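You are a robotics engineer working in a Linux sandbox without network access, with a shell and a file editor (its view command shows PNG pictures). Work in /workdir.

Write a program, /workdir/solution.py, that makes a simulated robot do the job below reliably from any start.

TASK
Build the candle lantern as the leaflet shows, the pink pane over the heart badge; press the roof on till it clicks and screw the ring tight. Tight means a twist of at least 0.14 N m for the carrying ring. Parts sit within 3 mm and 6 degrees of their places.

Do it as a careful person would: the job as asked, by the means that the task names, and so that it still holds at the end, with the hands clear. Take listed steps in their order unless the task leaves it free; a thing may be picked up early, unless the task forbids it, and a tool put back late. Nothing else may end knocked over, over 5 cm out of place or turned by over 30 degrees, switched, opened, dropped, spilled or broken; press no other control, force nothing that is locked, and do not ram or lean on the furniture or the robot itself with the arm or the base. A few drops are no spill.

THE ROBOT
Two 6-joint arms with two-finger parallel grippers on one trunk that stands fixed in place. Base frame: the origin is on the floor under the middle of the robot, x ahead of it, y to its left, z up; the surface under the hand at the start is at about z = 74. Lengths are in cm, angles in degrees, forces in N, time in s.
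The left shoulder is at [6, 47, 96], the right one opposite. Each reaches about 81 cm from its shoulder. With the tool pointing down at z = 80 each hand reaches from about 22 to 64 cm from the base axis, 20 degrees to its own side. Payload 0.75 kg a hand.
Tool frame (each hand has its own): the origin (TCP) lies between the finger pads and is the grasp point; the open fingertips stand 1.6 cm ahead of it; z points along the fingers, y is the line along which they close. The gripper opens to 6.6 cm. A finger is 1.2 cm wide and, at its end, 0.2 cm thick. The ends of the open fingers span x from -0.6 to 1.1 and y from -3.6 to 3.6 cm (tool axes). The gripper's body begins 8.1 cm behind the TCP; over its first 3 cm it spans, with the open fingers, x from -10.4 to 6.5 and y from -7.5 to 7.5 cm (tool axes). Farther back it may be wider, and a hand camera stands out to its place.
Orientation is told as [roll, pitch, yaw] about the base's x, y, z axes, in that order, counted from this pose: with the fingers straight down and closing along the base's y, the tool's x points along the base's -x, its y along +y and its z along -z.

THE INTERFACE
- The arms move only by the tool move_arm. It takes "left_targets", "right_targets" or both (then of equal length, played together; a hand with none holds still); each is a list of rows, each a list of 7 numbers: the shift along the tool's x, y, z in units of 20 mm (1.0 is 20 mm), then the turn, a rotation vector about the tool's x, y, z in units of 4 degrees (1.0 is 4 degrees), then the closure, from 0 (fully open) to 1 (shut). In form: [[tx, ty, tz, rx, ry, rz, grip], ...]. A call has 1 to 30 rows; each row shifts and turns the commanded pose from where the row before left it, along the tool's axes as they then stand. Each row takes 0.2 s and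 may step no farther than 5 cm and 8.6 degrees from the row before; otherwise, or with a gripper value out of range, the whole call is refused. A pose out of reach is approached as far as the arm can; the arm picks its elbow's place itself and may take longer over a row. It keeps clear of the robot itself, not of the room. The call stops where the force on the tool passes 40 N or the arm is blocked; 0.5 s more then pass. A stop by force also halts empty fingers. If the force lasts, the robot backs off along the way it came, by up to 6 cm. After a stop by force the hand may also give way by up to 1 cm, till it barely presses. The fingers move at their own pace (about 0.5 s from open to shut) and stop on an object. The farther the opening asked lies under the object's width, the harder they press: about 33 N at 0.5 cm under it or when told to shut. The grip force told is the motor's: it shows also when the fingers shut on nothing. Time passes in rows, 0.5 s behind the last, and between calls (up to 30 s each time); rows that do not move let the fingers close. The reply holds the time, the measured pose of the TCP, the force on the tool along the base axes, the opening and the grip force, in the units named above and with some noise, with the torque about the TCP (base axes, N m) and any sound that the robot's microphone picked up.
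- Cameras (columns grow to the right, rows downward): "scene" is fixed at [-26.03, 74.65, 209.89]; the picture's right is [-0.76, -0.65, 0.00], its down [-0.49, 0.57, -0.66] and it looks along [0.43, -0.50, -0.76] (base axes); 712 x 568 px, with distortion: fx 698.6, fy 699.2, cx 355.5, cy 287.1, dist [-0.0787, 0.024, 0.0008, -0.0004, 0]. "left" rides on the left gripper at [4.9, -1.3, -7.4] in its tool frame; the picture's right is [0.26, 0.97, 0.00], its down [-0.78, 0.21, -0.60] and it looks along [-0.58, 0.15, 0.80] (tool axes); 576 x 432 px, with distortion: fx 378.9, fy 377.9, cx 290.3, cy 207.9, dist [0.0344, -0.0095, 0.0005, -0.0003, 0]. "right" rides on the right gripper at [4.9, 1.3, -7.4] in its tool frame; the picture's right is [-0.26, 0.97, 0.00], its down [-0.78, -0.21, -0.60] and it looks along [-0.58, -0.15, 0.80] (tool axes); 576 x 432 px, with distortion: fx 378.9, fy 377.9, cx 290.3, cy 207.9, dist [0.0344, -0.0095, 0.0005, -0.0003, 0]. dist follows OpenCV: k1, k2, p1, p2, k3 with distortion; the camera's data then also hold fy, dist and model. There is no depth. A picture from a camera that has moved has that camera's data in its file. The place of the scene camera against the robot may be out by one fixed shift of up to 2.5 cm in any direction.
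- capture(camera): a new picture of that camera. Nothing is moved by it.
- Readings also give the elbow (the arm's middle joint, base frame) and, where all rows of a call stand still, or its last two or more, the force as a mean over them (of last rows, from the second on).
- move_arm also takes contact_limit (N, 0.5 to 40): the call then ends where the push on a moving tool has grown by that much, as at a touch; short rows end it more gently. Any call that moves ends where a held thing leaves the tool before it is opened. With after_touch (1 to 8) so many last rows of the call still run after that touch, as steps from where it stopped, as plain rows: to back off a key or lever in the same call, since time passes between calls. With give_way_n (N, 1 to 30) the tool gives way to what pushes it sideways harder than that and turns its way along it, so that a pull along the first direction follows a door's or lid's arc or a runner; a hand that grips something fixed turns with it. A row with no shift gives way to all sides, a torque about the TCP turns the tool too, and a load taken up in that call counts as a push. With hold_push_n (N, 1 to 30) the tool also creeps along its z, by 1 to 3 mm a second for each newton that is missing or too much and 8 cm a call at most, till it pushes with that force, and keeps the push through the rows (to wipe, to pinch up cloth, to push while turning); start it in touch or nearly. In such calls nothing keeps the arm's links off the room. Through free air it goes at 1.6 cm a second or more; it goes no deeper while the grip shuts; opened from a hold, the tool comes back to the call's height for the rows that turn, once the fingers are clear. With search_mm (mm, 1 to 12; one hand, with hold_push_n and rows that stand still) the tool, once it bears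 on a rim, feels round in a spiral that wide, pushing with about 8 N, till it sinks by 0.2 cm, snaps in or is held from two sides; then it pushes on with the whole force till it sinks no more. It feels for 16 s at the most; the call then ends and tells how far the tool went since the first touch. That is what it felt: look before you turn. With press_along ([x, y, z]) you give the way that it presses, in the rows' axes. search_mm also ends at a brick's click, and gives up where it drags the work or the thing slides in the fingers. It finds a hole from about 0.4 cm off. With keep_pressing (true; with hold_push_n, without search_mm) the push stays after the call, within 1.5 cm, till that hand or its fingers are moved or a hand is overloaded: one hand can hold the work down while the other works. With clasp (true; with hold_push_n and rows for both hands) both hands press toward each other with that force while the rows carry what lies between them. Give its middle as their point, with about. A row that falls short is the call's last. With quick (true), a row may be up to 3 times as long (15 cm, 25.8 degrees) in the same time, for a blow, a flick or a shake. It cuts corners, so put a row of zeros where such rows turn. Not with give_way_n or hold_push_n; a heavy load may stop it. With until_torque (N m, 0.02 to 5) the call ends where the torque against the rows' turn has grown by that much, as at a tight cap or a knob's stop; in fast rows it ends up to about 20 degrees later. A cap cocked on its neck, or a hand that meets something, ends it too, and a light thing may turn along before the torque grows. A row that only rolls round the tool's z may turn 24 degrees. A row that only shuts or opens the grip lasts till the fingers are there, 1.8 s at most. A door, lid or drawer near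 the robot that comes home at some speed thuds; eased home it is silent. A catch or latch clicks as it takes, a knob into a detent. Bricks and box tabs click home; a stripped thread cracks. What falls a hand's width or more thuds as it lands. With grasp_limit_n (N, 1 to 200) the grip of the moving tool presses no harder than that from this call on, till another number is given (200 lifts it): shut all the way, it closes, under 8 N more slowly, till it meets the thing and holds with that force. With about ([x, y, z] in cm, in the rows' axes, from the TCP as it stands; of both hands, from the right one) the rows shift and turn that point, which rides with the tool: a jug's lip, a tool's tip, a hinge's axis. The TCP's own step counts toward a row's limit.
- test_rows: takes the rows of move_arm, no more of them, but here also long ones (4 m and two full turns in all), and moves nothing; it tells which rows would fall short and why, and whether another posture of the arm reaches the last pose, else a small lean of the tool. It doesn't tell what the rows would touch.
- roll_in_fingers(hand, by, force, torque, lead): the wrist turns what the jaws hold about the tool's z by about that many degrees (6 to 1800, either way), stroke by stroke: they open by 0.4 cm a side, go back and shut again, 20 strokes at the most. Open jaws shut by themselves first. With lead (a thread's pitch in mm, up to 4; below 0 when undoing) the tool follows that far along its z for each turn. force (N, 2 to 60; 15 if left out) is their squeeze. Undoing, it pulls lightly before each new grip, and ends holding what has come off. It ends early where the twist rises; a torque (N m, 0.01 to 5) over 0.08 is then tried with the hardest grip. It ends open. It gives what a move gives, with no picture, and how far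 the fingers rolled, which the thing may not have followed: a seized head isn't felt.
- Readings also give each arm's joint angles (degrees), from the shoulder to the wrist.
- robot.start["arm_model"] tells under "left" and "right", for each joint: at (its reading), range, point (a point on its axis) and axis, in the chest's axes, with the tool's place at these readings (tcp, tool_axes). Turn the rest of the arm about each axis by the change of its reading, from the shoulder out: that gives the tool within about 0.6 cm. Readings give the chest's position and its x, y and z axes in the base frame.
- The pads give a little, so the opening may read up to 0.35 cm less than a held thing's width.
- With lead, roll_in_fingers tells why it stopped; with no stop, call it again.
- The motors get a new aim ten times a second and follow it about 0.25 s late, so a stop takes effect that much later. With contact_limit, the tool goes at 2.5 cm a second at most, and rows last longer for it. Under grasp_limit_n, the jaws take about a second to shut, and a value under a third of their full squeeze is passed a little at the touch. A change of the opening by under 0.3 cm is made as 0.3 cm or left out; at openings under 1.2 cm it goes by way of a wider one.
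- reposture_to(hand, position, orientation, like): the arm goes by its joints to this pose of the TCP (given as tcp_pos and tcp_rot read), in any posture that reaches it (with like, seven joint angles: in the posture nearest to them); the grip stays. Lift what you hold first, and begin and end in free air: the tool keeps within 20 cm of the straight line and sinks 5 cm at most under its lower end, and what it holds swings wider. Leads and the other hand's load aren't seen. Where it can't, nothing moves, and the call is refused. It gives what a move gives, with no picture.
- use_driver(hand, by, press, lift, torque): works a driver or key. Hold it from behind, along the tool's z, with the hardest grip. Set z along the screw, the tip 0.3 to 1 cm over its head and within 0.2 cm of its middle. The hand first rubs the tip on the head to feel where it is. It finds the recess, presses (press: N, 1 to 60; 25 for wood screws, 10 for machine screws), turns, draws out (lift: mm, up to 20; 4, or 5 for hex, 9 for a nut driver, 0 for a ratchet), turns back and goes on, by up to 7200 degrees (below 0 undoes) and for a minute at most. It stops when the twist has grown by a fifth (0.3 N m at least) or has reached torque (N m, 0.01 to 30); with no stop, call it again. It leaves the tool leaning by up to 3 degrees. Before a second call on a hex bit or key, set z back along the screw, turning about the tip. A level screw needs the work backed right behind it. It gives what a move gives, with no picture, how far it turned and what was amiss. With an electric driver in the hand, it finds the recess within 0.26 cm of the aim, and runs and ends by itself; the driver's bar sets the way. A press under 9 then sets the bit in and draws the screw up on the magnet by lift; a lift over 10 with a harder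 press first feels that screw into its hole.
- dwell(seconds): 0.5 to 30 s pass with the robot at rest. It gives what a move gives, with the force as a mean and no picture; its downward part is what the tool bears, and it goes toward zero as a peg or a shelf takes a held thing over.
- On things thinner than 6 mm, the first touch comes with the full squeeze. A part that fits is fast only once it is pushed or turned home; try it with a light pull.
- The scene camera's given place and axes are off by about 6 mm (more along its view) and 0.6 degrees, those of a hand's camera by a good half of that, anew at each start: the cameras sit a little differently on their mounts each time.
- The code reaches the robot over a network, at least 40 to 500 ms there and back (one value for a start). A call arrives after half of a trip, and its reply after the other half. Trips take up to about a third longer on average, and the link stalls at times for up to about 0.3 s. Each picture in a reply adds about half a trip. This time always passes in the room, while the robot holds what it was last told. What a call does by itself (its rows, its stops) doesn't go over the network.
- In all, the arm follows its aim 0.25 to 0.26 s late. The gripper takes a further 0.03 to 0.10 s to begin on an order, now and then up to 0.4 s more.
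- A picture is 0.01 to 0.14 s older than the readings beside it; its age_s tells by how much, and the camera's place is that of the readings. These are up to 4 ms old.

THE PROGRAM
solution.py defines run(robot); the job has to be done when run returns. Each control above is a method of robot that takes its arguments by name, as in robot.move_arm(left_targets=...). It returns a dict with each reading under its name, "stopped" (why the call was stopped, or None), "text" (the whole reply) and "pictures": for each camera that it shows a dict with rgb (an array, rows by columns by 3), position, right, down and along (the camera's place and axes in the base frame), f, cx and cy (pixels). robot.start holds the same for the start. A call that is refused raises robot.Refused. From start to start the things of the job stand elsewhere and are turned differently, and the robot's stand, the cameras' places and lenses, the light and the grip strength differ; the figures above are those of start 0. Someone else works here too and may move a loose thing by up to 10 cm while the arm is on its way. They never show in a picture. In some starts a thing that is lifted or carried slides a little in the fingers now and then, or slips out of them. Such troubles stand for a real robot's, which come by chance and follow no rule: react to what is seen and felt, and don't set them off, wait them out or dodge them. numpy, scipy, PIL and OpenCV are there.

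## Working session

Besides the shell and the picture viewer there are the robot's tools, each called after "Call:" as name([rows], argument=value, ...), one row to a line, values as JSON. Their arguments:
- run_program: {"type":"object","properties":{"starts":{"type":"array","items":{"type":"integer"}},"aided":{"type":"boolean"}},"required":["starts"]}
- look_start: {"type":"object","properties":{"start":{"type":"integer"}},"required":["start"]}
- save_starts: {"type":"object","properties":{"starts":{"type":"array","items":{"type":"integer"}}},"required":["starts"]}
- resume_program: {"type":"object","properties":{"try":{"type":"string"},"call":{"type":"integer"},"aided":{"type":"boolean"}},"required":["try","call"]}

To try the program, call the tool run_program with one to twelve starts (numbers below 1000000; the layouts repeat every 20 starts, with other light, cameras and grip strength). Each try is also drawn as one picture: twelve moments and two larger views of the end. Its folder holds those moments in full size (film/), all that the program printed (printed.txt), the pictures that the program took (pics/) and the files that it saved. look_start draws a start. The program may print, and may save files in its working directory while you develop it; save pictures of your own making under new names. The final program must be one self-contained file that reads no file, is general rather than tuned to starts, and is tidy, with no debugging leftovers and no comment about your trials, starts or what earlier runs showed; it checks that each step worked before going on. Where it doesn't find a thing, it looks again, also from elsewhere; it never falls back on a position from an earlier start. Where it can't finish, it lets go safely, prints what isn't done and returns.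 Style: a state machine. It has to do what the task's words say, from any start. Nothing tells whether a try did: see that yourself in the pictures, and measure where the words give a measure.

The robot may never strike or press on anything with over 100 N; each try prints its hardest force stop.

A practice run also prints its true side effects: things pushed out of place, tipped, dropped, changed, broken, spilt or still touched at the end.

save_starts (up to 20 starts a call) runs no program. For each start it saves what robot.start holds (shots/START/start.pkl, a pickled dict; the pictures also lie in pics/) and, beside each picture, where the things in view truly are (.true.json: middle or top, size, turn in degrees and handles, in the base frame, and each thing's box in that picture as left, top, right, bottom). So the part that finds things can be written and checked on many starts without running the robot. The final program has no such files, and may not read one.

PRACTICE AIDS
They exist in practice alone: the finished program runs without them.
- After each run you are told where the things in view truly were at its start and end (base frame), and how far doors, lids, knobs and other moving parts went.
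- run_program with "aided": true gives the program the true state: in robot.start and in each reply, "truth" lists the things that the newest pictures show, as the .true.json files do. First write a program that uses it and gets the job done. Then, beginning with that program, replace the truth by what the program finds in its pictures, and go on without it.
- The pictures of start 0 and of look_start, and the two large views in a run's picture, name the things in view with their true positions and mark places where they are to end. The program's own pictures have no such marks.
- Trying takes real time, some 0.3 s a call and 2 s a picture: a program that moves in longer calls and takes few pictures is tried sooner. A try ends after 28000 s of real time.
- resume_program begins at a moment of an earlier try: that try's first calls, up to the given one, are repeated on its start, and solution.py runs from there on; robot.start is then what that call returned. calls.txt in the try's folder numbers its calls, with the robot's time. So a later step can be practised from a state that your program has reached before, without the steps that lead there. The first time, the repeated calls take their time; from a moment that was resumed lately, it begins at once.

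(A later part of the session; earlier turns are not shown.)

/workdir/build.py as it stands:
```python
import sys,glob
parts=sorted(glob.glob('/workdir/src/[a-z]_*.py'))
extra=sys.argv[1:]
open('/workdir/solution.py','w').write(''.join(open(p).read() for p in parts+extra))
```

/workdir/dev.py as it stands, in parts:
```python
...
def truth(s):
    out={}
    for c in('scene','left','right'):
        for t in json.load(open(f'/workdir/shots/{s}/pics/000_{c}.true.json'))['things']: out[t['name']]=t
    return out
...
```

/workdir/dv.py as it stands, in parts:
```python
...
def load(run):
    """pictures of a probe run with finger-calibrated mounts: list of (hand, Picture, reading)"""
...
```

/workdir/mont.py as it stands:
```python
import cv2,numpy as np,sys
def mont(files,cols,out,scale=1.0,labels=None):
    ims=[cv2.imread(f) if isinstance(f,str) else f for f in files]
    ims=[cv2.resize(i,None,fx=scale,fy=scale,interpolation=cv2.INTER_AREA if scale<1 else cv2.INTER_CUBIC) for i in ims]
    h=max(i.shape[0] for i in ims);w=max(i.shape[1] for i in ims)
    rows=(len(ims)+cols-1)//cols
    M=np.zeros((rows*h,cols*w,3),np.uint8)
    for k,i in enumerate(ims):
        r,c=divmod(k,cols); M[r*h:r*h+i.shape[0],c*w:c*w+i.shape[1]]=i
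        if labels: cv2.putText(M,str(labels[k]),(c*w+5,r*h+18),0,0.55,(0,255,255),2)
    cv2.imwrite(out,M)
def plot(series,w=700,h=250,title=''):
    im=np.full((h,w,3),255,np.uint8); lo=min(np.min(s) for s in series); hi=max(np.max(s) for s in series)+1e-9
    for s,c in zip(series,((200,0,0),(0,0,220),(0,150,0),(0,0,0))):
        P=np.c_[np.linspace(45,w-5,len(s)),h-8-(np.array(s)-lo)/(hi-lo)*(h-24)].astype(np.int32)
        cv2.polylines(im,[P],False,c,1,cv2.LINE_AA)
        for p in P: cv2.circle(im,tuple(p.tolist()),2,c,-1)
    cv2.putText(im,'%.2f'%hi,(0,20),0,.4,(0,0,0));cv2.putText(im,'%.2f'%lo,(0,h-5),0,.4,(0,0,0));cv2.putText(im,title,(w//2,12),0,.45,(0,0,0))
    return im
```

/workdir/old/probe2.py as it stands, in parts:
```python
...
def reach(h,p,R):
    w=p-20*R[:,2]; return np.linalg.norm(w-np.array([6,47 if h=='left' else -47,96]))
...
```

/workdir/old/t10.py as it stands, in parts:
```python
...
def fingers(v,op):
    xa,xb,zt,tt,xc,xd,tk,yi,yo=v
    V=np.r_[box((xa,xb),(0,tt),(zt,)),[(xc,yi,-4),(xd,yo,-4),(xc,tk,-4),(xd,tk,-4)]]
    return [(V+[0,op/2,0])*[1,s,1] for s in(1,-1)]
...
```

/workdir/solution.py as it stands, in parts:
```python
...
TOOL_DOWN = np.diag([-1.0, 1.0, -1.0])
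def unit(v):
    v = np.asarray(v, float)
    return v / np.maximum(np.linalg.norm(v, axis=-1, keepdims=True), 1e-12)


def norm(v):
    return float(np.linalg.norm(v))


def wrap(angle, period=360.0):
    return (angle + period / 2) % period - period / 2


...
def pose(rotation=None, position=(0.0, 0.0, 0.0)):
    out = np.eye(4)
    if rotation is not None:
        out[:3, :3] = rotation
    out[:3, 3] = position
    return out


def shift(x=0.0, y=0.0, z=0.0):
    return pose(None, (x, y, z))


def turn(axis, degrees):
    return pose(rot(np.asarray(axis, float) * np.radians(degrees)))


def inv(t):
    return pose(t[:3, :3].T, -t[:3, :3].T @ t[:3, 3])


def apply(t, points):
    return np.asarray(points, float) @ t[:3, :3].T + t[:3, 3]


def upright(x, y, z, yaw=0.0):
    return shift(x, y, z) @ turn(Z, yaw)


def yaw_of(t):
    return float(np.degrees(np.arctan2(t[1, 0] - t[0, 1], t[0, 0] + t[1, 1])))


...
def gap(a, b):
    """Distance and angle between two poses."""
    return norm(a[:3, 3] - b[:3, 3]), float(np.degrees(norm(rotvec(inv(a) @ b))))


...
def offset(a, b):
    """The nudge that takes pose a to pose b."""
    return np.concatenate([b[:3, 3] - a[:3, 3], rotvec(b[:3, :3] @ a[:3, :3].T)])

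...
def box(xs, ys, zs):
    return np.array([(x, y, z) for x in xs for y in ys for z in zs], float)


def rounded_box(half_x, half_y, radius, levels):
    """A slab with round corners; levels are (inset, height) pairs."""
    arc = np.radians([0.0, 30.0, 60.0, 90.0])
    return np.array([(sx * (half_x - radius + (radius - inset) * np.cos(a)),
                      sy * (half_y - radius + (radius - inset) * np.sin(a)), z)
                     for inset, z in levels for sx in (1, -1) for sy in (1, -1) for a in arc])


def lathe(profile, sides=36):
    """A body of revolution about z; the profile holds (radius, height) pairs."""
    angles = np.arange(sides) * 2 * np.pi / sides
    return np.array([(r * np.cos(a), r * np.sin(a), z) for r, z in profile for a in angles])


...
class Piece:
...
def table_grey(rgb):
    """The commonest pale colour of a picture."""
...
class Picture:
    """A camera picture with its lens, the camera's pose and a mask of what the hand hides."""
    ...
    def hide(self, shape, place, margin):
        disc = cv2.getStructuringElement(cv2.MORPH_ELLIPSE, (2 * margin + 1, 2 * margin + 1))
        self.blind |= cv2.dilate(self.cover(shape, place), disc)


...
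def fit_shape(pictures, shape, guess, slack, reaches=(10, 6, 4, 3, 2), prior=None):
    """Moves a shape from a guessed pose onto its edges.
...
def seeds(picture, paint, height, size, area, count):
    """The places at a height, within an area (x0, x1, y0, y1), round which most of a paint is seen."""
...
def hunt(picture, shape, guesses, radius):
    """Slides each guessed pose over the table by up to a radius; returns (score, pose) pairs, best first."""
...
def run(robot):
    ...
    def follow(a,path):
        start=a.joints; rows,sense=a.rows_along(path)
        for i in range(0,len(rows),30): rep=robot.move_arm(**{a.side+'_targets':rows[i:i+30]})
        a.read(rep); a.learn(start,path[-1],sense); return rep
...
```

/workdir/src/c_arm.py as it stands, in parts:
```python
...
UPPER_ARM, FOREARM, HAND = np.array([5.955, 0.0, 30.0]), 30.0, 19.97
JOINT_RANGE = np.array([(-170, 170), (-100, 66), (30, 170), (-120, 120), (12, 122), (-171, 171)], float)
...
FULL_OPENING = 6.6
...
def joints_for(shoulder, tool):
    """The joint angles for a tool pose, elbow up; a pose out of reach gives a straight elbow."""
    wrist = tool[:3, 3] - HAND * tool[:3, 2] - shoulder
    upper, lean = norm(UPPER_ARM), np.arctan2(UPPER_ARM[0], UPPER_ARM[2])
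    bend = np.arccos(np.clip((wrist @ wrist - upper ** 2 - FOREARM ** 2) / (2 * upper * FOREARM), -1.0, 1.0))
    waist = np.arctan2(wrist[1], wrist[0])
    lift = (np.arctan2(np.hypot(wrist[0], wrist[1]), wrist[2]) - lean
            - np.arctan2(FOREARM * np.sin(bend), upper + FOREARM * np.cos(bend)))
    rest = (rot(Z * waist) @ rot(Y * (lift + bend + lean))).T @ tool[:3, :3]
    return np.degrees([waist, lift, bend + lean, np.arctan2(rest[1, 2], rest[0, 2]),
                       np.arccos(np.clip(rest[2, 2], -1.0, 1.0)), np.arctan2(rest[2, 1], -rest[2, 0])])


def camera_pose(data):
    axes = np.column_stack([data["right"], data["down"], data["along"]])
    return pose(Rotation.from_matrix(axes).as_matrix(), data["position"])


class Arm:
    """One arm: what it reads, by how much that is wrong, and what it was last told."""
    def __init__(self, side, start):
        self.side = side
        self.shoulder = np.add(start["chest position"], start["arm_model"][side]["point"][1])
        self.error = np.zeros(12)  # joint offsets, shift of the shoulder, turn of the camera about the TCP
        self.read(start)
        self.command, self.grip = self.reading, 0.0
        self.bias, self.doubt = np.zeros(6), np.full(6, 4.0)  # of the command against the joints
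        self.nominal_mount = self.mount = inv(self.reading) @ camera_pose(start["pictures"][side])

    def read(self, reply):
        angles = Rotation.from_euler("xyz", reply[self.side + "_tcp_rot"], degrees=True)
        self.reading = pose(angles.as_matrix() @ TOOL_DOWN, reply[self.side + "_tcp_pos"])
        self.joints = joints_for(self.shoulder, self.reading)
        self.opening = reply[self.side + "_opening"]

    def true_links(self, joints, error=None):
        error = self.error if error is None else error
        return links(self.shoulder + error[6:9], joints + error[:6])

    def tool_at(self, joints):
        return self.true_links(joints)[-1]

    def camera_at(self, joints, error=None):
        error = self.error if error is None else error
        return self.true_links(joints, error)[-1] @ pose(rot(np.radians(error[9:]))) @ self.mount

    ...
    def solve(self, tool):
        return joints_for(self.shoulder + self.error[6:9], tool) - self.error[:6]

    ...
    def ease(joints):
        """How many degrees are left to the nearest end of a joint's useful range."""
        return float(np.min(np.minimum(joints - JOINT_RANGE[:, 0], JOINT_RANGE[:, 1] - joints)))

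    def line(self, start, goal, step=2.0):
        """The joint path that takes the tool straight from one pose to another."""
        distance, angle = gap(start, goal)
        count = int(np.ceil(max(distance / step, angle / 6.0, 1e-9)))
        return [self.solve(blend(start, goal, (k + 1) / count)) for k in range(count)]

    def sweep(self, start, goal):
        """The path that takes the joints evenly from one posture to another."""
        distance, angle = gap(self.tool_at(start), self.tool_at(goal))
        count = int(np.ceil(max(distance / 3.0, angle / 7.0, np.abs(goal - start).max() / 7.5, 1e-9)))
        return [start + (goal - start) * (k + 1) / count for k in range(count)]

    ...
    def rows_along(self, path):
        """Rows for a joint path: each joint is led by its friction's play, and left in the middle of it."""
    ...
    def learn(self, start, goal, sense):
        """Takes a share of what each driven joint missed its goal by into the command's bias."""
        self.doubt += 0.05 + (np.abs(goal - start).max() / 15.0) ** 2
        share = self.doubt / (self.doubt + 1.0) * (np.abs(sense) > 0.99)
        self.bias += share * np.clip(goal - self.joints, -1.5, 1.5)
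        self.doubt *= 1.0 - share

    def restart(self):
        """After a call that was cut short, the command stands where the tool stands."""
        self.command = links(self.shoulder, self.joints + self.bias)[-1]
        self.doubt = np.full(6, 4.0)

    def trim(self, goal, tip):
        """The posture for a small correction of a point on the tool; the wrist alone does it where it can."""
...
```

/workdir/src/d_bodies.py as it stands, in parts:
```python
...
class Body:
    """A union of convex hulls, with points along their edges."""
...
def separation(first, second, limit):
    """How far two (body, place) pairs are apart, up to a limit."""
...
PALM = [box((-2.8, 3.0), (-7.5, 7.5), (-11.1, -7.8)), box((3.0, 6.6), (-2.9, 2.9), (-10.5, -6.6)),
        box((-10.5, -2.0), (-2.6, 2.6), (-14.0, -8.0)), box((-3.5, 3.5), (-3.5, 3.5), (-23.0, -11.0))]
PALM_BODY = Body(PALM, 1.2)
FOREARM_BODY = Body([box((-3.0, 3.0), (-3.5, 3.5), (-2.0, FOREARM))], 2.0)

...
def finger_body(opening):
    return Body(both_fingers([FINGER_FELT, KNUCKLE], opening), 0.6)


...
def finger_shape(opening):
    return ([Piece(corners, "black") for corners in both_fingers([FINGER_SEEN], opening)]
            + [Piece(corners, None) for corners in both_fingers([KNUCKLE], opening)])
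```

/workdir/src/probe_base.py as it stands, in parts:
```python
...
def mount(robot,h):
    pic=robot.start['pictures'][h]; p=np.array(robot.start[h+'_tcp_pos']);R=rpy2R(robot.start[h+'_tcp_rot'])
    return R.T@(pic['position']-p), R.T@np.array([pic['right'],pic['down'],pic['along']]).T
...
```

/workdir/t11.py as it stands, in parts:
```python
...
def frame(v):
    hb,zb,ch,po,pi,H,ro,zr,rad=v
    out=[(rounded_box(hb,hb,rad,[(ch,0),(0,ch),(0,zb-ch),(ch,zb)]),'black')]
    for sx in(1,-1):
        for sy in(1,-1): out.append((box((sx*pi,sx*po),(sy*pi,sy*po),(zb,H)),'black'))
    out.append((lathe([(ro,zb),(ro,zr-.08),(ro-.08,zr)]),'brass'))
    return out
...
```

```bash
cd /workdir; cat > src/e_things.py <<'EOF'


# ----------------------------------------------------------------------------------------------
# The things of the job. Each has its origin in the middle of its foot
# ----------------------------------------------------------------------------------------------
TABLE = 74.0
POST_IN, POST_OUT, POST_TOP, FLOOR_TOP, GROOVE = 3.318, 4.494, 11.8, 1.8, 4.05
CORNERS = [(1, 1), (-1, 1), (-1, -1), (1, -1)]


class Thing:
    def __init__(self, name, shape, hulls):
        self.name, self.shape, self.body = name, shape, Body(hulls)
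        self.place = None


def make_frame():
    posts = [box((x * POST_IN, x * POST_OUT), (y * POST_IN, y * POST_OUT), (FLOOR_TOP, POST_TOP)) for x, y in CORNERS]
    shape = [Piece(rounded_box(5, 5, 0.34, [(0.33, 0), (0, 0.33), (0, 1.51), (0.33, 1.84)]), "black"),
             Piece(lathe([(2.24, FLOOR_TOP), (2.24, 2.52), (2.16, 2.6)]), "brass")]
    hulls = [box((-5, 5), (-5, 5), (0, FLOOR_TOP)), lathe([(2.3, FLOOR_TOP), (2.3, 2.6)], 8)]
    return Thing("frame", shape + [Piece(post, "black") for post in posts], hulls + posts)
EOF
cat > src/f_rig.py <<'EOF'


# ----------------------------------------------------------------------------------------------
# Moving and looking
# ----------------------------------------------------------------------------------------------
class Setback(Exception):
    """A step did not go as meant."""


def hand_down(yaw, lean=0.0, bank=0.0):
    """A tool's orientation: its camera looks along the yaw, and the fingers lean that way from straight down."""
    return turn(Z, yaw) @ pose(TOOL_DOWN) @ turn(Y, -lean) @ turn(X, bank)


class Rig:
    """Both arms and their cameras, among the things that are known so far."""

    def __init__(self, robot, things):
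        self.robot, self.things = robot, things
        self.arms = self.left, self.right = Arm("left", robot.start), Arm("right", robot.start)
        self.heard = ""

    def other(self, arm):
        return self.right if arm is self.left else self.left

    # -- Keeping clear

    def bodies(self, arm, joints, opening):
        """The arm's (body, place) pairs: forearm and palm first, then the fingers and what they hold."""
        chain = arm.true_links(joints)
        out = [(FOREARM_BODY, chain[2]), (PALM_BODY, chain[-1]), (finger_body(round(opening, 1)), chain[-1])]
        return out + ([(arm.load.body, chain[-1] @ arm.hold)] if arm.load else [])

    def clearance(self, arm, joints, opening=None, touch=(), limit=2.0):
        """The arm's least distance from everything; the fingers and their load may meet what is named in touch."""
        other = self.other(arm)
        near = [(thing.name, thing.body, thing.place) for thing in self.things.values()
                if thing.place is not None and thing is not arm.load and thing is not other.load]
        near += [("arm", *pair) for pair in self.bodies(other, other.joints, other.opening)]
        for index, (body, place) in enumerate(self.bodies(arm, joints, arm.opening if opening is None else opening)):
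            if index < 2 or "table" not in touch:
                limit = min(limit, float((body.skin @ place[2, :3]).min() + place[2, 3] - TABLE))
            for name, *pair in near:
                if index < 2 or name not in touch:
                    spare = 1.5 if name == "arm" else 0.0
                    limit = separation((body, place), pair, limit + spare) - spare
        return limit

    def raised(self, arm, joints, height):
        """The posture with the tool lifted to a height, and drawn in where that is out of reach."""
        tool = arm.tool_at(joints)
        if tool[2, 3] >= height:
            return joints
        tool = shift(z=height - tool[2, 3]) @ tool
        inward = unit((arm.shoulder - apply(tool, -HAND * Z)) * (1, 1, 0))
        for _ in range(30):
            lifted = arm.solve(tool)
            if lifted[2] > JOINT_RANGE[2, 0] + 10:
                break
            tool = shift(*inward) @ tool
        lifted[5] = joints[5] + wrap(lifted[5] - joints[5])
        return np.clip(lifted, *JOINT_RANGE.T)

    def route(self, arm, goal):
        """The postures by way of which the arm gets to a goal without touching anything, or None."""
        here, checked = arm.joints, {}
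        ends = [(arm.tool_at(end), self.clearance(arm, end)) for end in (here, goal)]

        def needed(joints):
            tool = arm.tool_at(joints)
            return min([1.6] + [room - 0.2 + 0.1 * max(gap(tool, end)[0] - 2.0, 0.0) for end, room in ends])

        def free(a, b):
            key = (a.tobytes(), b.tobytes())
            if key not in checked:
                checked[key] = all(self.clearance(arm, joints) > needed(joints) for joints in arm.sweep(a, b))
            return checked[key]

        low = min(tool[2, 3] for tool, _ in ends)
        ways = [[here, goal]]
        for height in (low + 4, low + 8, low + 13, low + 19, TABLE + 36):
            up, down = self.raised(arm, here, height), self.raised(arm, goal, height)
            ways += [[here, down, goal], [here, up, goal], [here, up, down, goal]]
        ways.append([here, up, self.rest(arm, goal[5]), down, goal])
        for way in ways:
            if all(free(a, b) for a, b in zip(way, way[1:])):
                return way[1:]
        return None

    @staticmethod
    def rest(arm, roll):
        """A posture high up on the arm's own side."""
        return np.array([-np.sign(arm.shoulder[1]) * 22.0, -18.0, 95.0, 0.0, 100.0, roll])

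    # -- Moving

    def send(self, arm, rows, **options):
        """Plays rows; returns why they were cut short, if they were."""
        for first in range(0, len(rows), 30):
            try:
                reply = self.robot.move_arm(**{arm.side + "_targets": rows[first:first + 30]}, **options)
            except self.robot.Refused as refusal:
                raise Setback(f"a move was refused: {refusal}") from refusal
            for each in self.arms:
                each.read(reply)
            self.reply = reply
            self.heard += " ".join(str(value) for key, value in reply.items() if "sound" in key or "heard" in key)
            short = [key for key in reply if "out of reach" in key and key.startswith(arm.side)]
            if reply["stopped"] or short:
                arm.restart()
                return reply["stopped"] or short[0]
        return None

    def follow(self, arm, path):
        start = arm.joints
        rows, sense = arm.rows_along(path)
        stopped = self.send(arm, rows)
        if stopped:
            raise Setback(f"the {arm.side} arm was stopped: {stopped}")
        arm.learn(start, path[-1], sense)

    def glide(self, arm, goal, step=1.5):
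        """Moves the tool in a straight line."""
        path = arm.line(arm.tool, goal, step)
        if min(arm.ease(joints) for joints in path) < -3.5:
            raise Setback(f"a move is out of the {arm.side} arm's reach")
        self.follow(arm, path)

    def travel(self, arm, goal):
        """Takes the arm to a posture, round whatever is in the way."""
        way = self.route(arm, goal)
        if way is None:
            raise Setback(f"the {arm.side} arm finds no free way")
        for joints in way:
            if np.abs(joints - arm.joints).max() > 1.5 or joints is goal:
                self.follow(arm, arm.sweep(arm.joints, joints))

    def park(self, arm):
        self.travel(arm, self.rest(arm, 0.0))

    def settle(self, arm, goal, tolerance, tip=(0.0, 0.0, 0.0), tries=6):
        """Corrects the tool till a point on it is within a tolerance of its goal across; tells if it got there."""
        for attempt in range(tries + 1):
            miss = offset(arm.tool @ shift(*tip), goal @ shift(*tip))
            if norm(miss[:2]) < tolerance and abs(miss[2]) < 0.1 + tolerance and np.degrees(norm(miss[3:])) < 0.8:
                return True
            if attempt < tries:
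                self.follow(arm, [arm.trim(goal, tip)])
        return False

    def set_fingers(self, arm, opening, force=200.0):
        arm.grip = float(np.clip(1.0 - opening / FULL_OPENING, 0.0, 1.0))
        self.send(arm, [[0.0] * 6 + [arm.grip]] * 4, grasp_limit_n=force)

    # -- Looking

    def develop(self, arm, data):
        """A picture of an arm's camera, with both hands masked in it."""
        joints = joints_for(arm.shoulder, camera_pose(data) @ inv(arm.nominal_mount))
        arm.greys.append(table_grey(data["rgb"]))
        picture = Picture(data, arm.camera_at(joints), np.median(arm.greys, axis=0))
        picture.arm, picture.joints, other = arm, joints, self.other(arm)
        picture.hide(finger_shape(round(arm.opening, 2)), arm.camera_at(joints) @ inv(arm.mount), 4)
        picture.hide(finger_shape(round(other.opening, 2)) + PALM_SHAPE, other.tool, 5)
        return picture

    def capture(self, arm):
        return self.robot.capture(camera=arm.side)["pictures"][arm.side]

    def look(self, arm):
        return self.develop(arm, self.capture(arm))

    @staticmethod
    def aim(arm, point, distance, orientation, angle=22.0):
        """The posture with a point at a distance before the camera, seen between the fingers."""
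        eye = arm.mount[:3, 3]
        sight = unit((-np.tan(np.radians(angle)), -eye[1] / 12.0, 1.0))
        return arm.solve(shift(*(point - apply(orientation, eye + distance * sight))) @ orientation)

    def fit_mount(self, arm, shots):
        """Finds where the camera really sits from the outline of the open fingers."""
        pictures = [Picture(data, arm.nominal_mount, table_grey(data["rgb"])) for data in shots]
        fit = fit_shape(pictures, finger_shape(FULL_OPENING), np.eye(4), np.array([0.3] * 3 + [0.35] * 3),
                        (20, 14, 8, 5, 3, 2))
        arm.mount = inv(fit.place) @ arm.nominal_mount


class Calibration:
    """A Kalman filter for the errors of both arms and the frame's place, fed with sightings of the frame."""

    SPREAD = np.array([1.5, 0.5, 0.6, 2.8, 2.8, 3.0, 0.7, 0.7, 0.7, 0.3, 0.3, 0.3])

    def __init__(self, arms, frame):
        self.arms, self.frame = arms, frame
        self.state = np.zeros(27)
        self.covariance = np.diag(np.concatenate([self.SPREAD, self.SPREAD, np.zeros(3)]) ** 2)

    def unpin(self, place, spread=10.0):
        """Forgets the frame's place, but for a guess."""
        self.state[24:] = place[0, 3], place[1, 3], yaw_of(place)
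        self.covariance[24:] = self.covariance[:, 24:] = 0.0
        self.covariance[24:, 24:] = np.diag([spread, spread, 4 * spread]) ** 2
        self.frame.place = upright(*self.state[24:26], TABLE, self.state[26])

    def absorb(self, picture, fit):
        """Takes a sighting in, unless it is at odds with the earlier ones."""
        arm, first = picture.arm, 12 * self.arms.index(picture.arm)
        seen = fit.place @ turn(Z, 90 * round(wrap(self.state[26] - yaw_of(fit.place)) / 90))
        noise = (8 * np.linalg.inv(fit.information + 1e-6 * np.eye(6))
                 + np.diag([0.06] * 3 + [np.radians(0.15)] * 3) ** 2)

        def miss(state):
            camera = arm.camera_at(picture.joints, state[first:first + 12])
            return offset(picture.camera @ inv(camera) @ upright(*state[24:26], TABLE, state[26]), seen)

        state = self.state
        for _ in range(3):
            now = miss(state)
            slopes = np.column_stack([(now - miss(state + 0.01 * step)) / 0.01 for step in np.eye(27)])
            surprise = now + slopes @ (state - self.state)
            weight = np.linalg.inv(slopes @ self.covariance @ slopes.T + noise)
            gain = self.covariance @ slopes.T @ weight
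            state = self.state + gain @ surprise
        self.surprise = float(surprise @ weight @ surprise)
        if self.surprise > 40.0:
            return False
        self.state, self.covariance = state, self.covariance - gain @ slopes @ self.covariance
        self.arms[0].error, self.arms[1].error = state[:12].copy(), state[12:24].copy()
        self.frame.place = upright(*state[24:26], TABLE, state[26])
        picture.camera = arm.camera_at(picture.joints)
        return True
EOF
python - <<'EOF'
s=open('/workdir/src/c_arm.py').read()
s=s.replace('''camera_pose(start["pictures"][side])
''','''camera_pose(start["pictures"][side])
        self.greys = []
        self.load, self.hold = None, np.eye(4)  # the thing in the fingers, and its pose in the tool's axes
''')
open('/workdir/src/c_arm.py','w').write(s)
s=open('/workdir/src/d_bodies.py').read()
s=s.replace("PALM_BODY = Body(PALM, 1.2)\n","PALM_BODY, PALM_SHAPE = Body(PALM, 1.2), [Piece(corners, None) for corners in PALM]\n")
open('/workdir/src/d_bodies.py','w').write(s)
EOF
cat > probe3.py <<'EOF'

import pickle
def find_frame(p,frame):
    G=[upright(*c[:2],TABLE,y) for c in seeds(p,'black',TABLE+1.4,8,(18,66,-26,26),3) for y in range(0,90,15)]
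    fits=[fit_shape([p],frame.shape,T,np.array([3,3,2,5,5,20.]),(14,10,6,4,2)) for sc,T in hunt(p,frame.shape,G,3.5)[:3]]
    fits=[f for f in fits if f.support>.5 and f.matched>120]
    return max(fits,key=lambda f:f.matched) if fits else None
def run(robot):
    np.set_printoptions(precision=2,suppress=True,linewidth=170)
    things={'frame':make_frame()}; rig=Rig(robot,things); cal=Calibration(rig.arms,things['frame']); truth={}; keep=[]
    def note(rep):
        for t in rep.get('truth',[]): truth[t['name']]=t
    note(robot.start)
    def shot(arm,tag):
        rep=robot.capture(camera=arm.side); note(rep); d=rep['pictures'][arm.side]
        keep.append((tag,arm.side,d,arm.opening,rig.other(arm).joints,rep.get('truth'))); return d
    for arm in rig.arms: rig.park(arm)
    shots={}
    for arm,sg in((rig.left,1),(rig.right,-1)):
        shots[arm]=[robot.start['pictures'][arm.side]]
        for pt,d,yaw,lean in(((42,24),50,0,-5),((44,2),46,-25,0),((40,-4) if 0 else (34,12),44,-85,-8)):
            q=rig.aim(arm,np.array([pt[0],pt[1]*sg,74.]),d,hand_down(yaw*sg,lean)); 
            if arm.ease(q)<0: print('hard',q)
            rig.travel(arm,q); shots[arm].append(shot(arm,'survey'))
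        rig.park(arm); rig.fit_mount(arm,shots[arm])
    first=True
    for arm in rig.arms:
        for d in shots[arm][1:]:
            p=rig.develop(arm,d); f=find_frame(p,things['frame'])
            if f:
                if first: cal.unpin(f.place); first=False
                print(arm.side[0],cal.absorb(p,f),'%.0f'%cal.surprise,end='; ')
    for n,t in truth.items():
        if n=='lantern frame': continue
        lo,hi=t['foot_top_z']; s=np.array(t['size'])/2
        if t['tilt']>5: s[:2]=np.linalg.norm(s)*.8
        H=[box((-s[0],s[0]),(-s[1],s[1]),(0,hi-74))]
        if 'leaflet' in n: H=[np.r_[box((-s[0],s[0]),(-s[1],s[1]),(0,)),box((-s[0],s[0]),(0,),(hi-74,))]]
        things[n]=Thing(n,[],H); things[n].place=upright(*t['centre'][:2],74,t['yaw'])
    def view(arm,pt,dists,yaw,lean,tag):
        rad=np.degrees(np.arctan2(*(pt-arm.shoulder)[1::-1]))
        C=[]
        for d in dists:
          for dy in(0,-20,20,-40,40):
            for dl in(0,-15,15,30):
              for b in(0,-20,20):
                q=rig.aim(arm,pt,d,hand_down(rad+yaw+dy,lean+dl,b))
                if arm.ease(q)>5: C.append((abs(dy)/2+abs(dl)+abs(b)+2*(d-dists[0]),q))
        for c,q in sorted(C,key=lambda c:c[0]):
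            if rig.clearance(arm,q,limit=3)>2.9 and rig.route(arm,q) is not None:
                rig.travel(arm,q); return shot(arm,tag)
        print('no view',tag)
    for arm,sg in((rig.left,1),(rig.right,-1)):
        for yaw,lean in((0,15),(sg*70,0),(-sg*70,0),(-sg*150,-40)):
            d=view(arm,apply(things['frame'].place,(0,0,3)),(30,36,42),yaw,lean,'frame')
            if d:
                p=rig.develop(arm,d); f=find_frame(p,things['frame'])
                if f: print(arm.side[0],cal.absorb(p,f),'%.0f'%cal.surprise,end='; ')
        for n in(['pink pane','green pane'] if sg>0 else ['lantern roof','carrying ring','cream lantern candle']):
            for yaw,lean in((-30,0),(40,20)):
                view(arm,np.array(truth[n]['centre']),(20,24,28,34),yaw,lean,n)
        rig.park(arm)
    t=truth['lantern frame']; print('\nframe err',cal.state[24:26]-t['centre'][:2],wrap(cal.state[26]-t['yaw'],90))
    pickle.dump((robot.start,keep,truth,cal.state,cal.covariance,[a.mount for a in rig.arms]),open('log.pkl','wb'))
EOF
python build.py probe3.py; python - <<'EOF'
import solution as S,pickle,numpy as np
class R: start=pickle.load(open('shots/0/start.pkl','rb'))
rig=S.Rig(R,{})
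np.set_printoptions(precision=1,suppress=True)
for arm,sg in((rig.left,1),(rig.right,-1)):
    print(arm.tool_at(rig.rest(arm,0))[:3,3],rig.route(arm,rig.rest(arm,0)))
    for pt,d,yaw,lean in(((42,24),50,0,-5),((44,2),46,-25,0),((34,12),44,-85,-8)):
        q=rig.aim(arm,np.array([pt[0],pt[1]*sg,74.]),d,S.hand_down(yaw*sg,lean)); print(q,arm.tool_at(q)[:3,3])
EOF
```

```text
[ 30.7  37.  113.2] [array([-22., -18.,  95.,   0., 100.,   0.])]
[-44.1   6.8  66.5  -3.7 110.3 -45.3] [ 31.7  20.4 113.8]
[-59.1  35.7  30.4   0.  113.9 -34.1] [ 31.5   4.3 109.1]
[-51.7   7.9  75.6   4.5 103.1  34. ] [ 30.4  18.5 108.5]
[ 30.7 -37.  113.2] [array([ 22., -18.,  95.,   0., 100.,   0.])]
[ 44.6   7.7  65.3   3.7 110.5  45.8] [ 31.8 -19.9 113.8]
[ 59.5  37.6  26.9   0.  115.5  34.5] [ 31.4  -3.9 109.1]
[ 52.3   7.6  76.   -4.4 103.1 -33.5] [ 30.  -18.4 108.5]
```

```bash
cd /workdir; sed -i 's/((44,2),46,-25,0)/((44,2),45,-30,10)/' probe3.py; python build.py probe3.py; python - <<'EOF'
import solution as S,pickle,numpy as np
class R: start=pickle.load(open('shots/0/start.pkl','rb'))
rig=S.Rig(R,{})
np.set_printoptions(precision=1,suppress=True)
arm=rig.left;q=rig.aim(arm,np.array([44,2,74.]),45,S.hand_down(-30,10)); print(q,arm.tool_at(q)[:3,3])
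EOF
```

```text
[-63.9  10.5  77.9   5.6  83.3 -34.1] [ 27.2   8.1 105.6]
```

Call:
run_program(starts=[0,3,10,18], aided=true)

```text
start 0: the program ran to its end; ended at 126 s after 55 calls; force stops 0; side effects: none; picture: runs/008_start0/film.png
truly, at the start (base frame, cm): lantern frame middle [36.9, 5.3, 79.9], turned -138.0 degrees; cream lantern candle middle [30.0, -27.0, 78.1], turned -127.0 degrees; pink pane middle [45.1, 24.0, 80.3], turned -76.0 degrees; yellow pane middle [35.4, 21.6, 80.3], turned -76.0 degrees; blue pane middle [50.0, 25.2, 80.3], turned -76.0 degrees; green pane middle [40.3, 22.8, 80.3], turned -76.0 degrees; lantern roof middle [47.1, -24.9, 78.1], turned -158.0 degrees; carrying ring middle [41.0, -12.3, 75.9], turned 157.0 degrees; roof board middle [38.1, -17.2, 75.0], turned -71.0 degrees; pane board middle [42.7, 23.4, 75.5], turned -76.0 degrees
truly, at the end (base frame, cm): lantern frame middle [36.9, 5.3, 79.9], turned -138.0 degrees; cream lantern candle middle [30.0, -27.0, 78.1], turned -127.0 degrees; pink pane middle [45.1, 24.0, 80.3], turned -76.0 degrees; yellow pane middle [35.4, 21.6, 80.3], turned -76.0 degrees; blue pane middle [50.0, 25.2, 80.3], turned -76.0 degrees; green pane middle [40.3, 22.8, 80.3], turned -76.0 degrees; lantern roof middle [47.1, -24.9, 78.1], turned -158.0 degrees; carrying ring middle [41.0, -12.3, 75.9], turned 157.0 degrees; pane board middle [42.7, 23.4, 75.5], turned -76.0 degrees; roof board middle [38.1, -17.2, 75.0], turned -71.0 degrees
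l True 4; l True 2; r True 2; r True 0; l True 2; l True 15; l True 3; l True 6; r True 0; r True 1; r True 3; r True 5; 
frame err [0.46 0.21] 0.3557086405265295

start 3: the program ran to its end; ended at 126 s after 54 calls; force stops 0; side effects: none; picture: runs/008_start3/film.png
truly, at the start (base frame, cm): lantern frame middle [50.2, 7.9, 79.9], turned 130.0 degrees; cream lantern candle middle [34.9, -9.2, 78.1], turned -16.0 degrees; pink pane middle [41.5, 30.3, 80.3], turned -59.0 degrees; yellow pane middle [33.0, 25.1, 80.3], turned -59.0 degrees; blue pane middle [45.8, 32.9, 80.3], turned -59.0 degrees; green pane middle [37.3, 27.7, 80.3], turned -59.0 degrees; lantern roof middle [50.3, -18.7, 78.3], turned 81.0 degrees; carrying ring middle [46.4, -8.7, 75.3], turned 174.0 degrees; roof board middle [39.3, -16.9, 75.0], turned -101.0 degrees; pane board middle [39.4, 29.0, 75.5], turned -59.0 degrees
truly, at the end (base frame, cm): lantern frame middle [50.2, 7.9, 79.9], turned 130.0 degrees; cream lantern candle middle [34.9, -9.2, 78.1], turned -16.0 degrees; pink pane middle [41.5, 30.3, 80.3], turned -59.0 degrees; yellow pane middle [33.0, 25.1, 80.3], turned -59.0 degrees; blue pane middle [45.8, 32.9, 80.3], turned -59.0 degrees; green pane middle [37.3, 27.7, 80.3], turned -59.0 degrees; lantern roof middle [50.3, -18.7, 78.3], turned 81.0 degrees; carrying ring middle [46.4, -8.7, 75.3], turned 174.0 degrees; pane board middle [39.4, 29.0, 75.5], turned -59.0 degrees; roof board middle [39.3, -16.9, 75.0], turned -101.0 degrees
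l True 0; l True 0; r True 2; r True 1; l True 0; l True 1; l True 0; l True 0; r True 1; r True 1; r True 1; r True 1; 
frame err [-0.37  0.08] -0.15433943678065987

start 10: the program ran to its end; ended at 132 s after 55 calls; force stops 0; side effects: none; picture: runs/008_start10/film.png
truly, at the start (base frame, cm): lantern frame middle [54.6, -10.5, 79.9], turned -32.0 degrees; cream lantern candle middle [30.9, -42.2, 75.9], turned 145.0 degrees; pink pane middle [49.6, 13.1, 80.3], turned -108.0 degrees; yellow pane middle [40.1, 16.2, 80.3], turned -108.0 degrees; blue pane middle [54.4, 11.6, 80.3], turned -108.0 degrees; green pane middle [44.8, 14.6, 80.3], turned -108.0 degrees; lantern roof middle [56.6, -39.1, 78.3], turned 171.0 degrees; carrying ring middle [41.3, -36.6, 76.0], turned -173.0 degrees; pane board middle [47.2, 13.9, 75.5], turned -108.0 degrees; roof board middle [47.3, -33.2, 75.0], turned -110.0 degrees
truly, at the end (base frame, cm): lantern frame middle [54.6, -10.5, 79.9], turned -32.0 degrees; cream lantern candle middle [30.9, -42.2, 75.9], turned 145.0 degrees; pink pane middle [49.6, 13.1, 80.3], turned -108.0 degrees; yellow pane middle [40.1, 16.2, 80.3], turned -108.0 degrees; blue pane middle [54.4, 11.6, 80.3], turned -108.0 degrees; green pane middle [44.8, 14.6, 80.3], turned -108.0 degrees; lantern roof middle [56.6, -39.1, 78.3], turned 171.0 degrees; carrying ring middle [41.3, -36.6, 76.0], turned -173.0 degrees; roof board middle [47.3, -33.2, 75.0], turned -110.0 degrees
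l True 1; l True 1; r True 1; l True 1; l True 1; l True 0; l True 0; r True 0; r True 2; r True 1; r True 1; 
frame err [ 0.05 -0.3 ] -0.2518742882693914

start 18: the program ran to its end; ended at 127 s after 56 calls; force stops 0; side effects: none; picture: runs/008_start18/film.png
truly, at the start (base frame, cm): lantern frame middle [42.9, -11.3, 79.9], turned 14.0 degrees; cream lantern candle middle [31.2, -20.8, 75.9], turned 10.0 degrees; pink pane middle [38.4, 5.7, 80.3], turned -82.0 degrees; yellow pane middle [28.5, 4.4, 80.3], turned -82.0 degrees; blue pane middle [43.4, 6.4, 80.3], turned -82.0 degrees; green pane middle [33.5, 5.1, 80.3], turned -82.0 degrees; lantern roof middle [38.7, -34.2, 78.5], turned 158.0 degrees; carrying ring middle [54.1, -32.2, 74.7], turned -14.0 degrees; pane board middle [36.0, 5.4, 75.5], turned -82.0 degrees; roof board middle [40.7, -32.0, 75.0], turned -88.0 degrees; lantern leaflet middle [71.4, 1.3, 87.3], turned -72.0 degrees
truly, at the end (base frame, cm): lantern frame middle [42.9, -11.3, 79.9], turned 14.0 degrees; cream lantern candle middle [31.2, -20.8, 75.9], turned 10.0 degrees; pink pane middle [38.4, 5.7, 80.3], turned -82.0 degrees; yellow pane middle [28.5, 4.4, 80.3], turned -82.0 degrees; blue pane middle [43.4, 6.4, 80.3], turned -82.0 degrees; green pane middle [33.5, 5.1, 80.3], turned -82.0 degrees; lantern roof middle [38.7, -34.2, 78.5], turned 158.0 degrees; carrying ring middle [54.1, -32.2, 74.7], turned -14.0 degrees; roof board middle [40.7, -32.0, 75.0], turned -88.0 degrees
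l True 0; l True 1; r True 1; r True 0; r True 2; l True 0; l True 1; l True 1; l True 1; r True 1; r True 2; r True 2; r True 3; 
frame err [-0.04  0.22] -0.18461140544902577
```

```bash
cd /workdir
python - <<'EOF'
import pickle,cv2,numpy as np
from mont import mont
st,keep,truth,*_=pickle.load(open('runs/008_start10/log.pkl','rb'))
mont([k[2]['rgb'][::-1,::-1,::-1] for k in keep],5,'v/a.png',.55,[k[0][:14]+' '+k[1][0] for k in keep])
EOF
```

```text
(no output)
```

View /workdir/v/a.png

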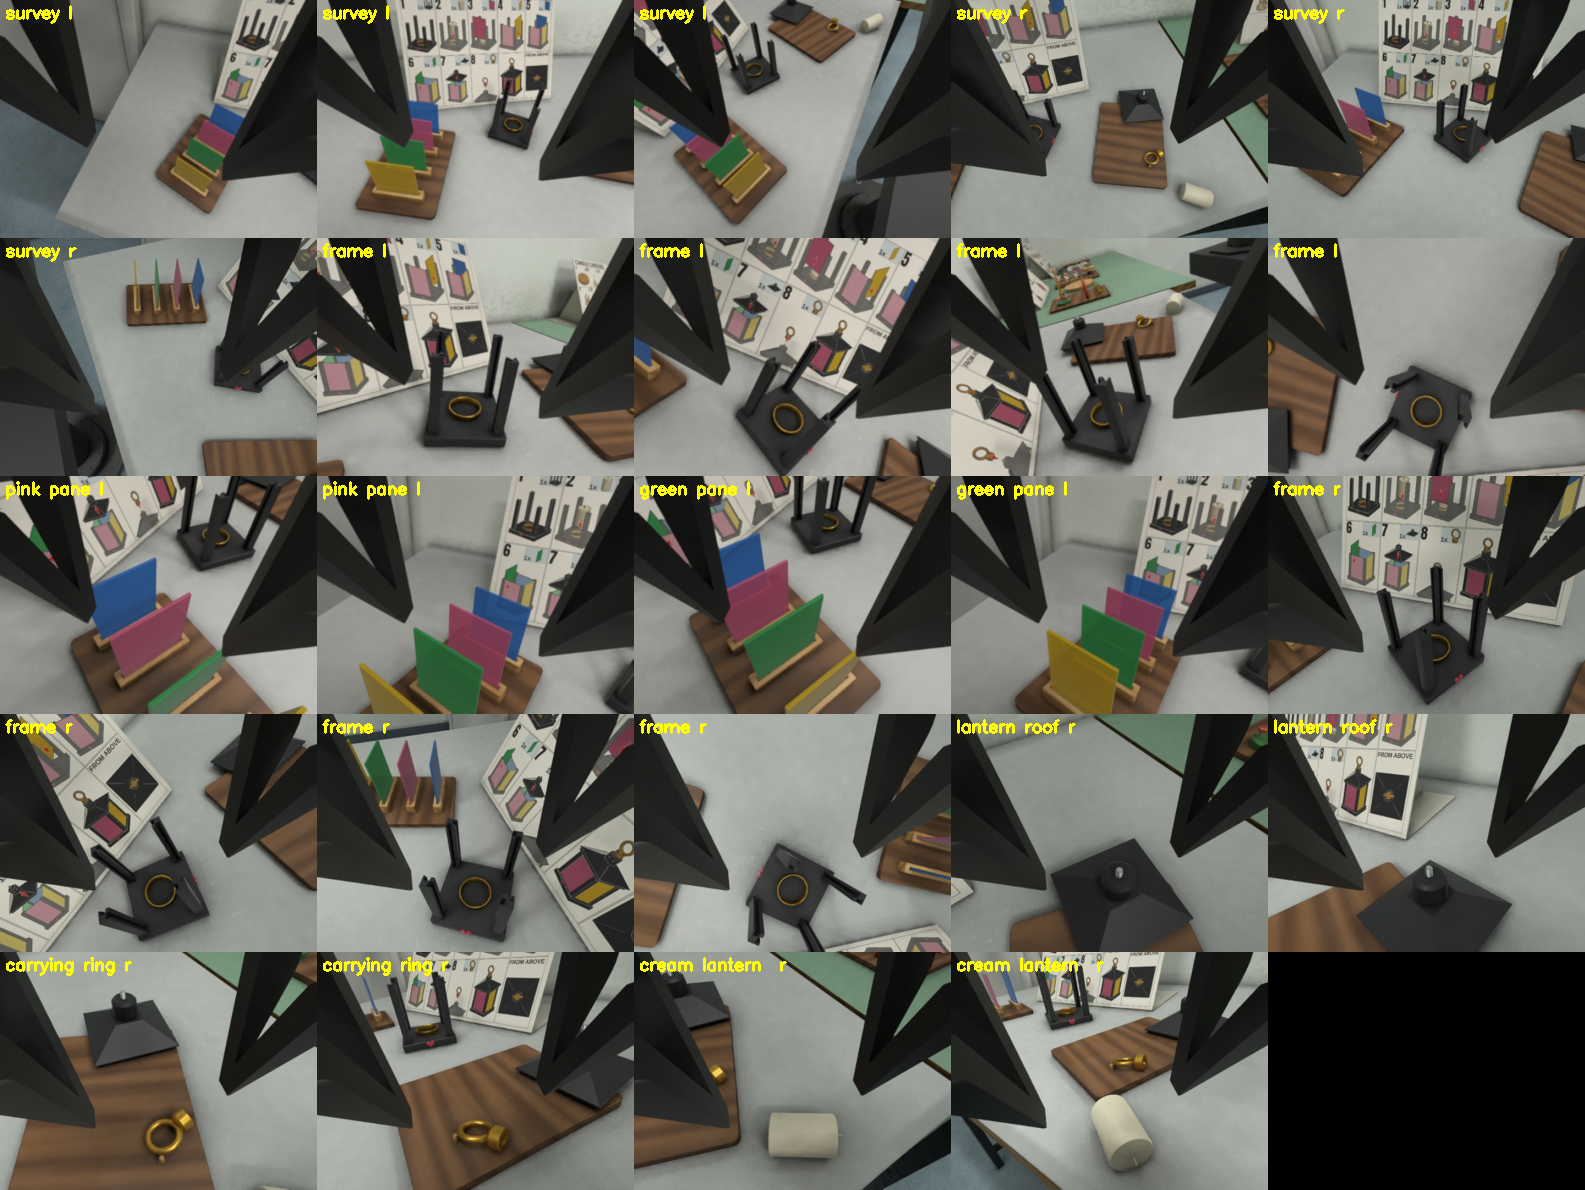

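```bash
cd /workdir; sed -i 's/orientation, angle=22.0/orientation, angle=25.0/' src/f_rig.py; sed -i "s/print(arm.side\[0\],cal.absorb(p,f),'%.0f'%cal.surprise,end='; ')/print(cal.absorb(p,f) and '' or 'X','%.0f'%cal.surprise,end=' ')/; s/cal.absorb(p,f) and '' or 'X'/'' if cal.absorb(p,f) else 'X'/" probe3.py; sed -i "s/d,hand_down(yaw\*sg,lean));/d,hand_down(yaw*sg,lean),22.);/" probe3.py; python build.py probe3.py; python -c "import solution"
```

```text
(no output)
```

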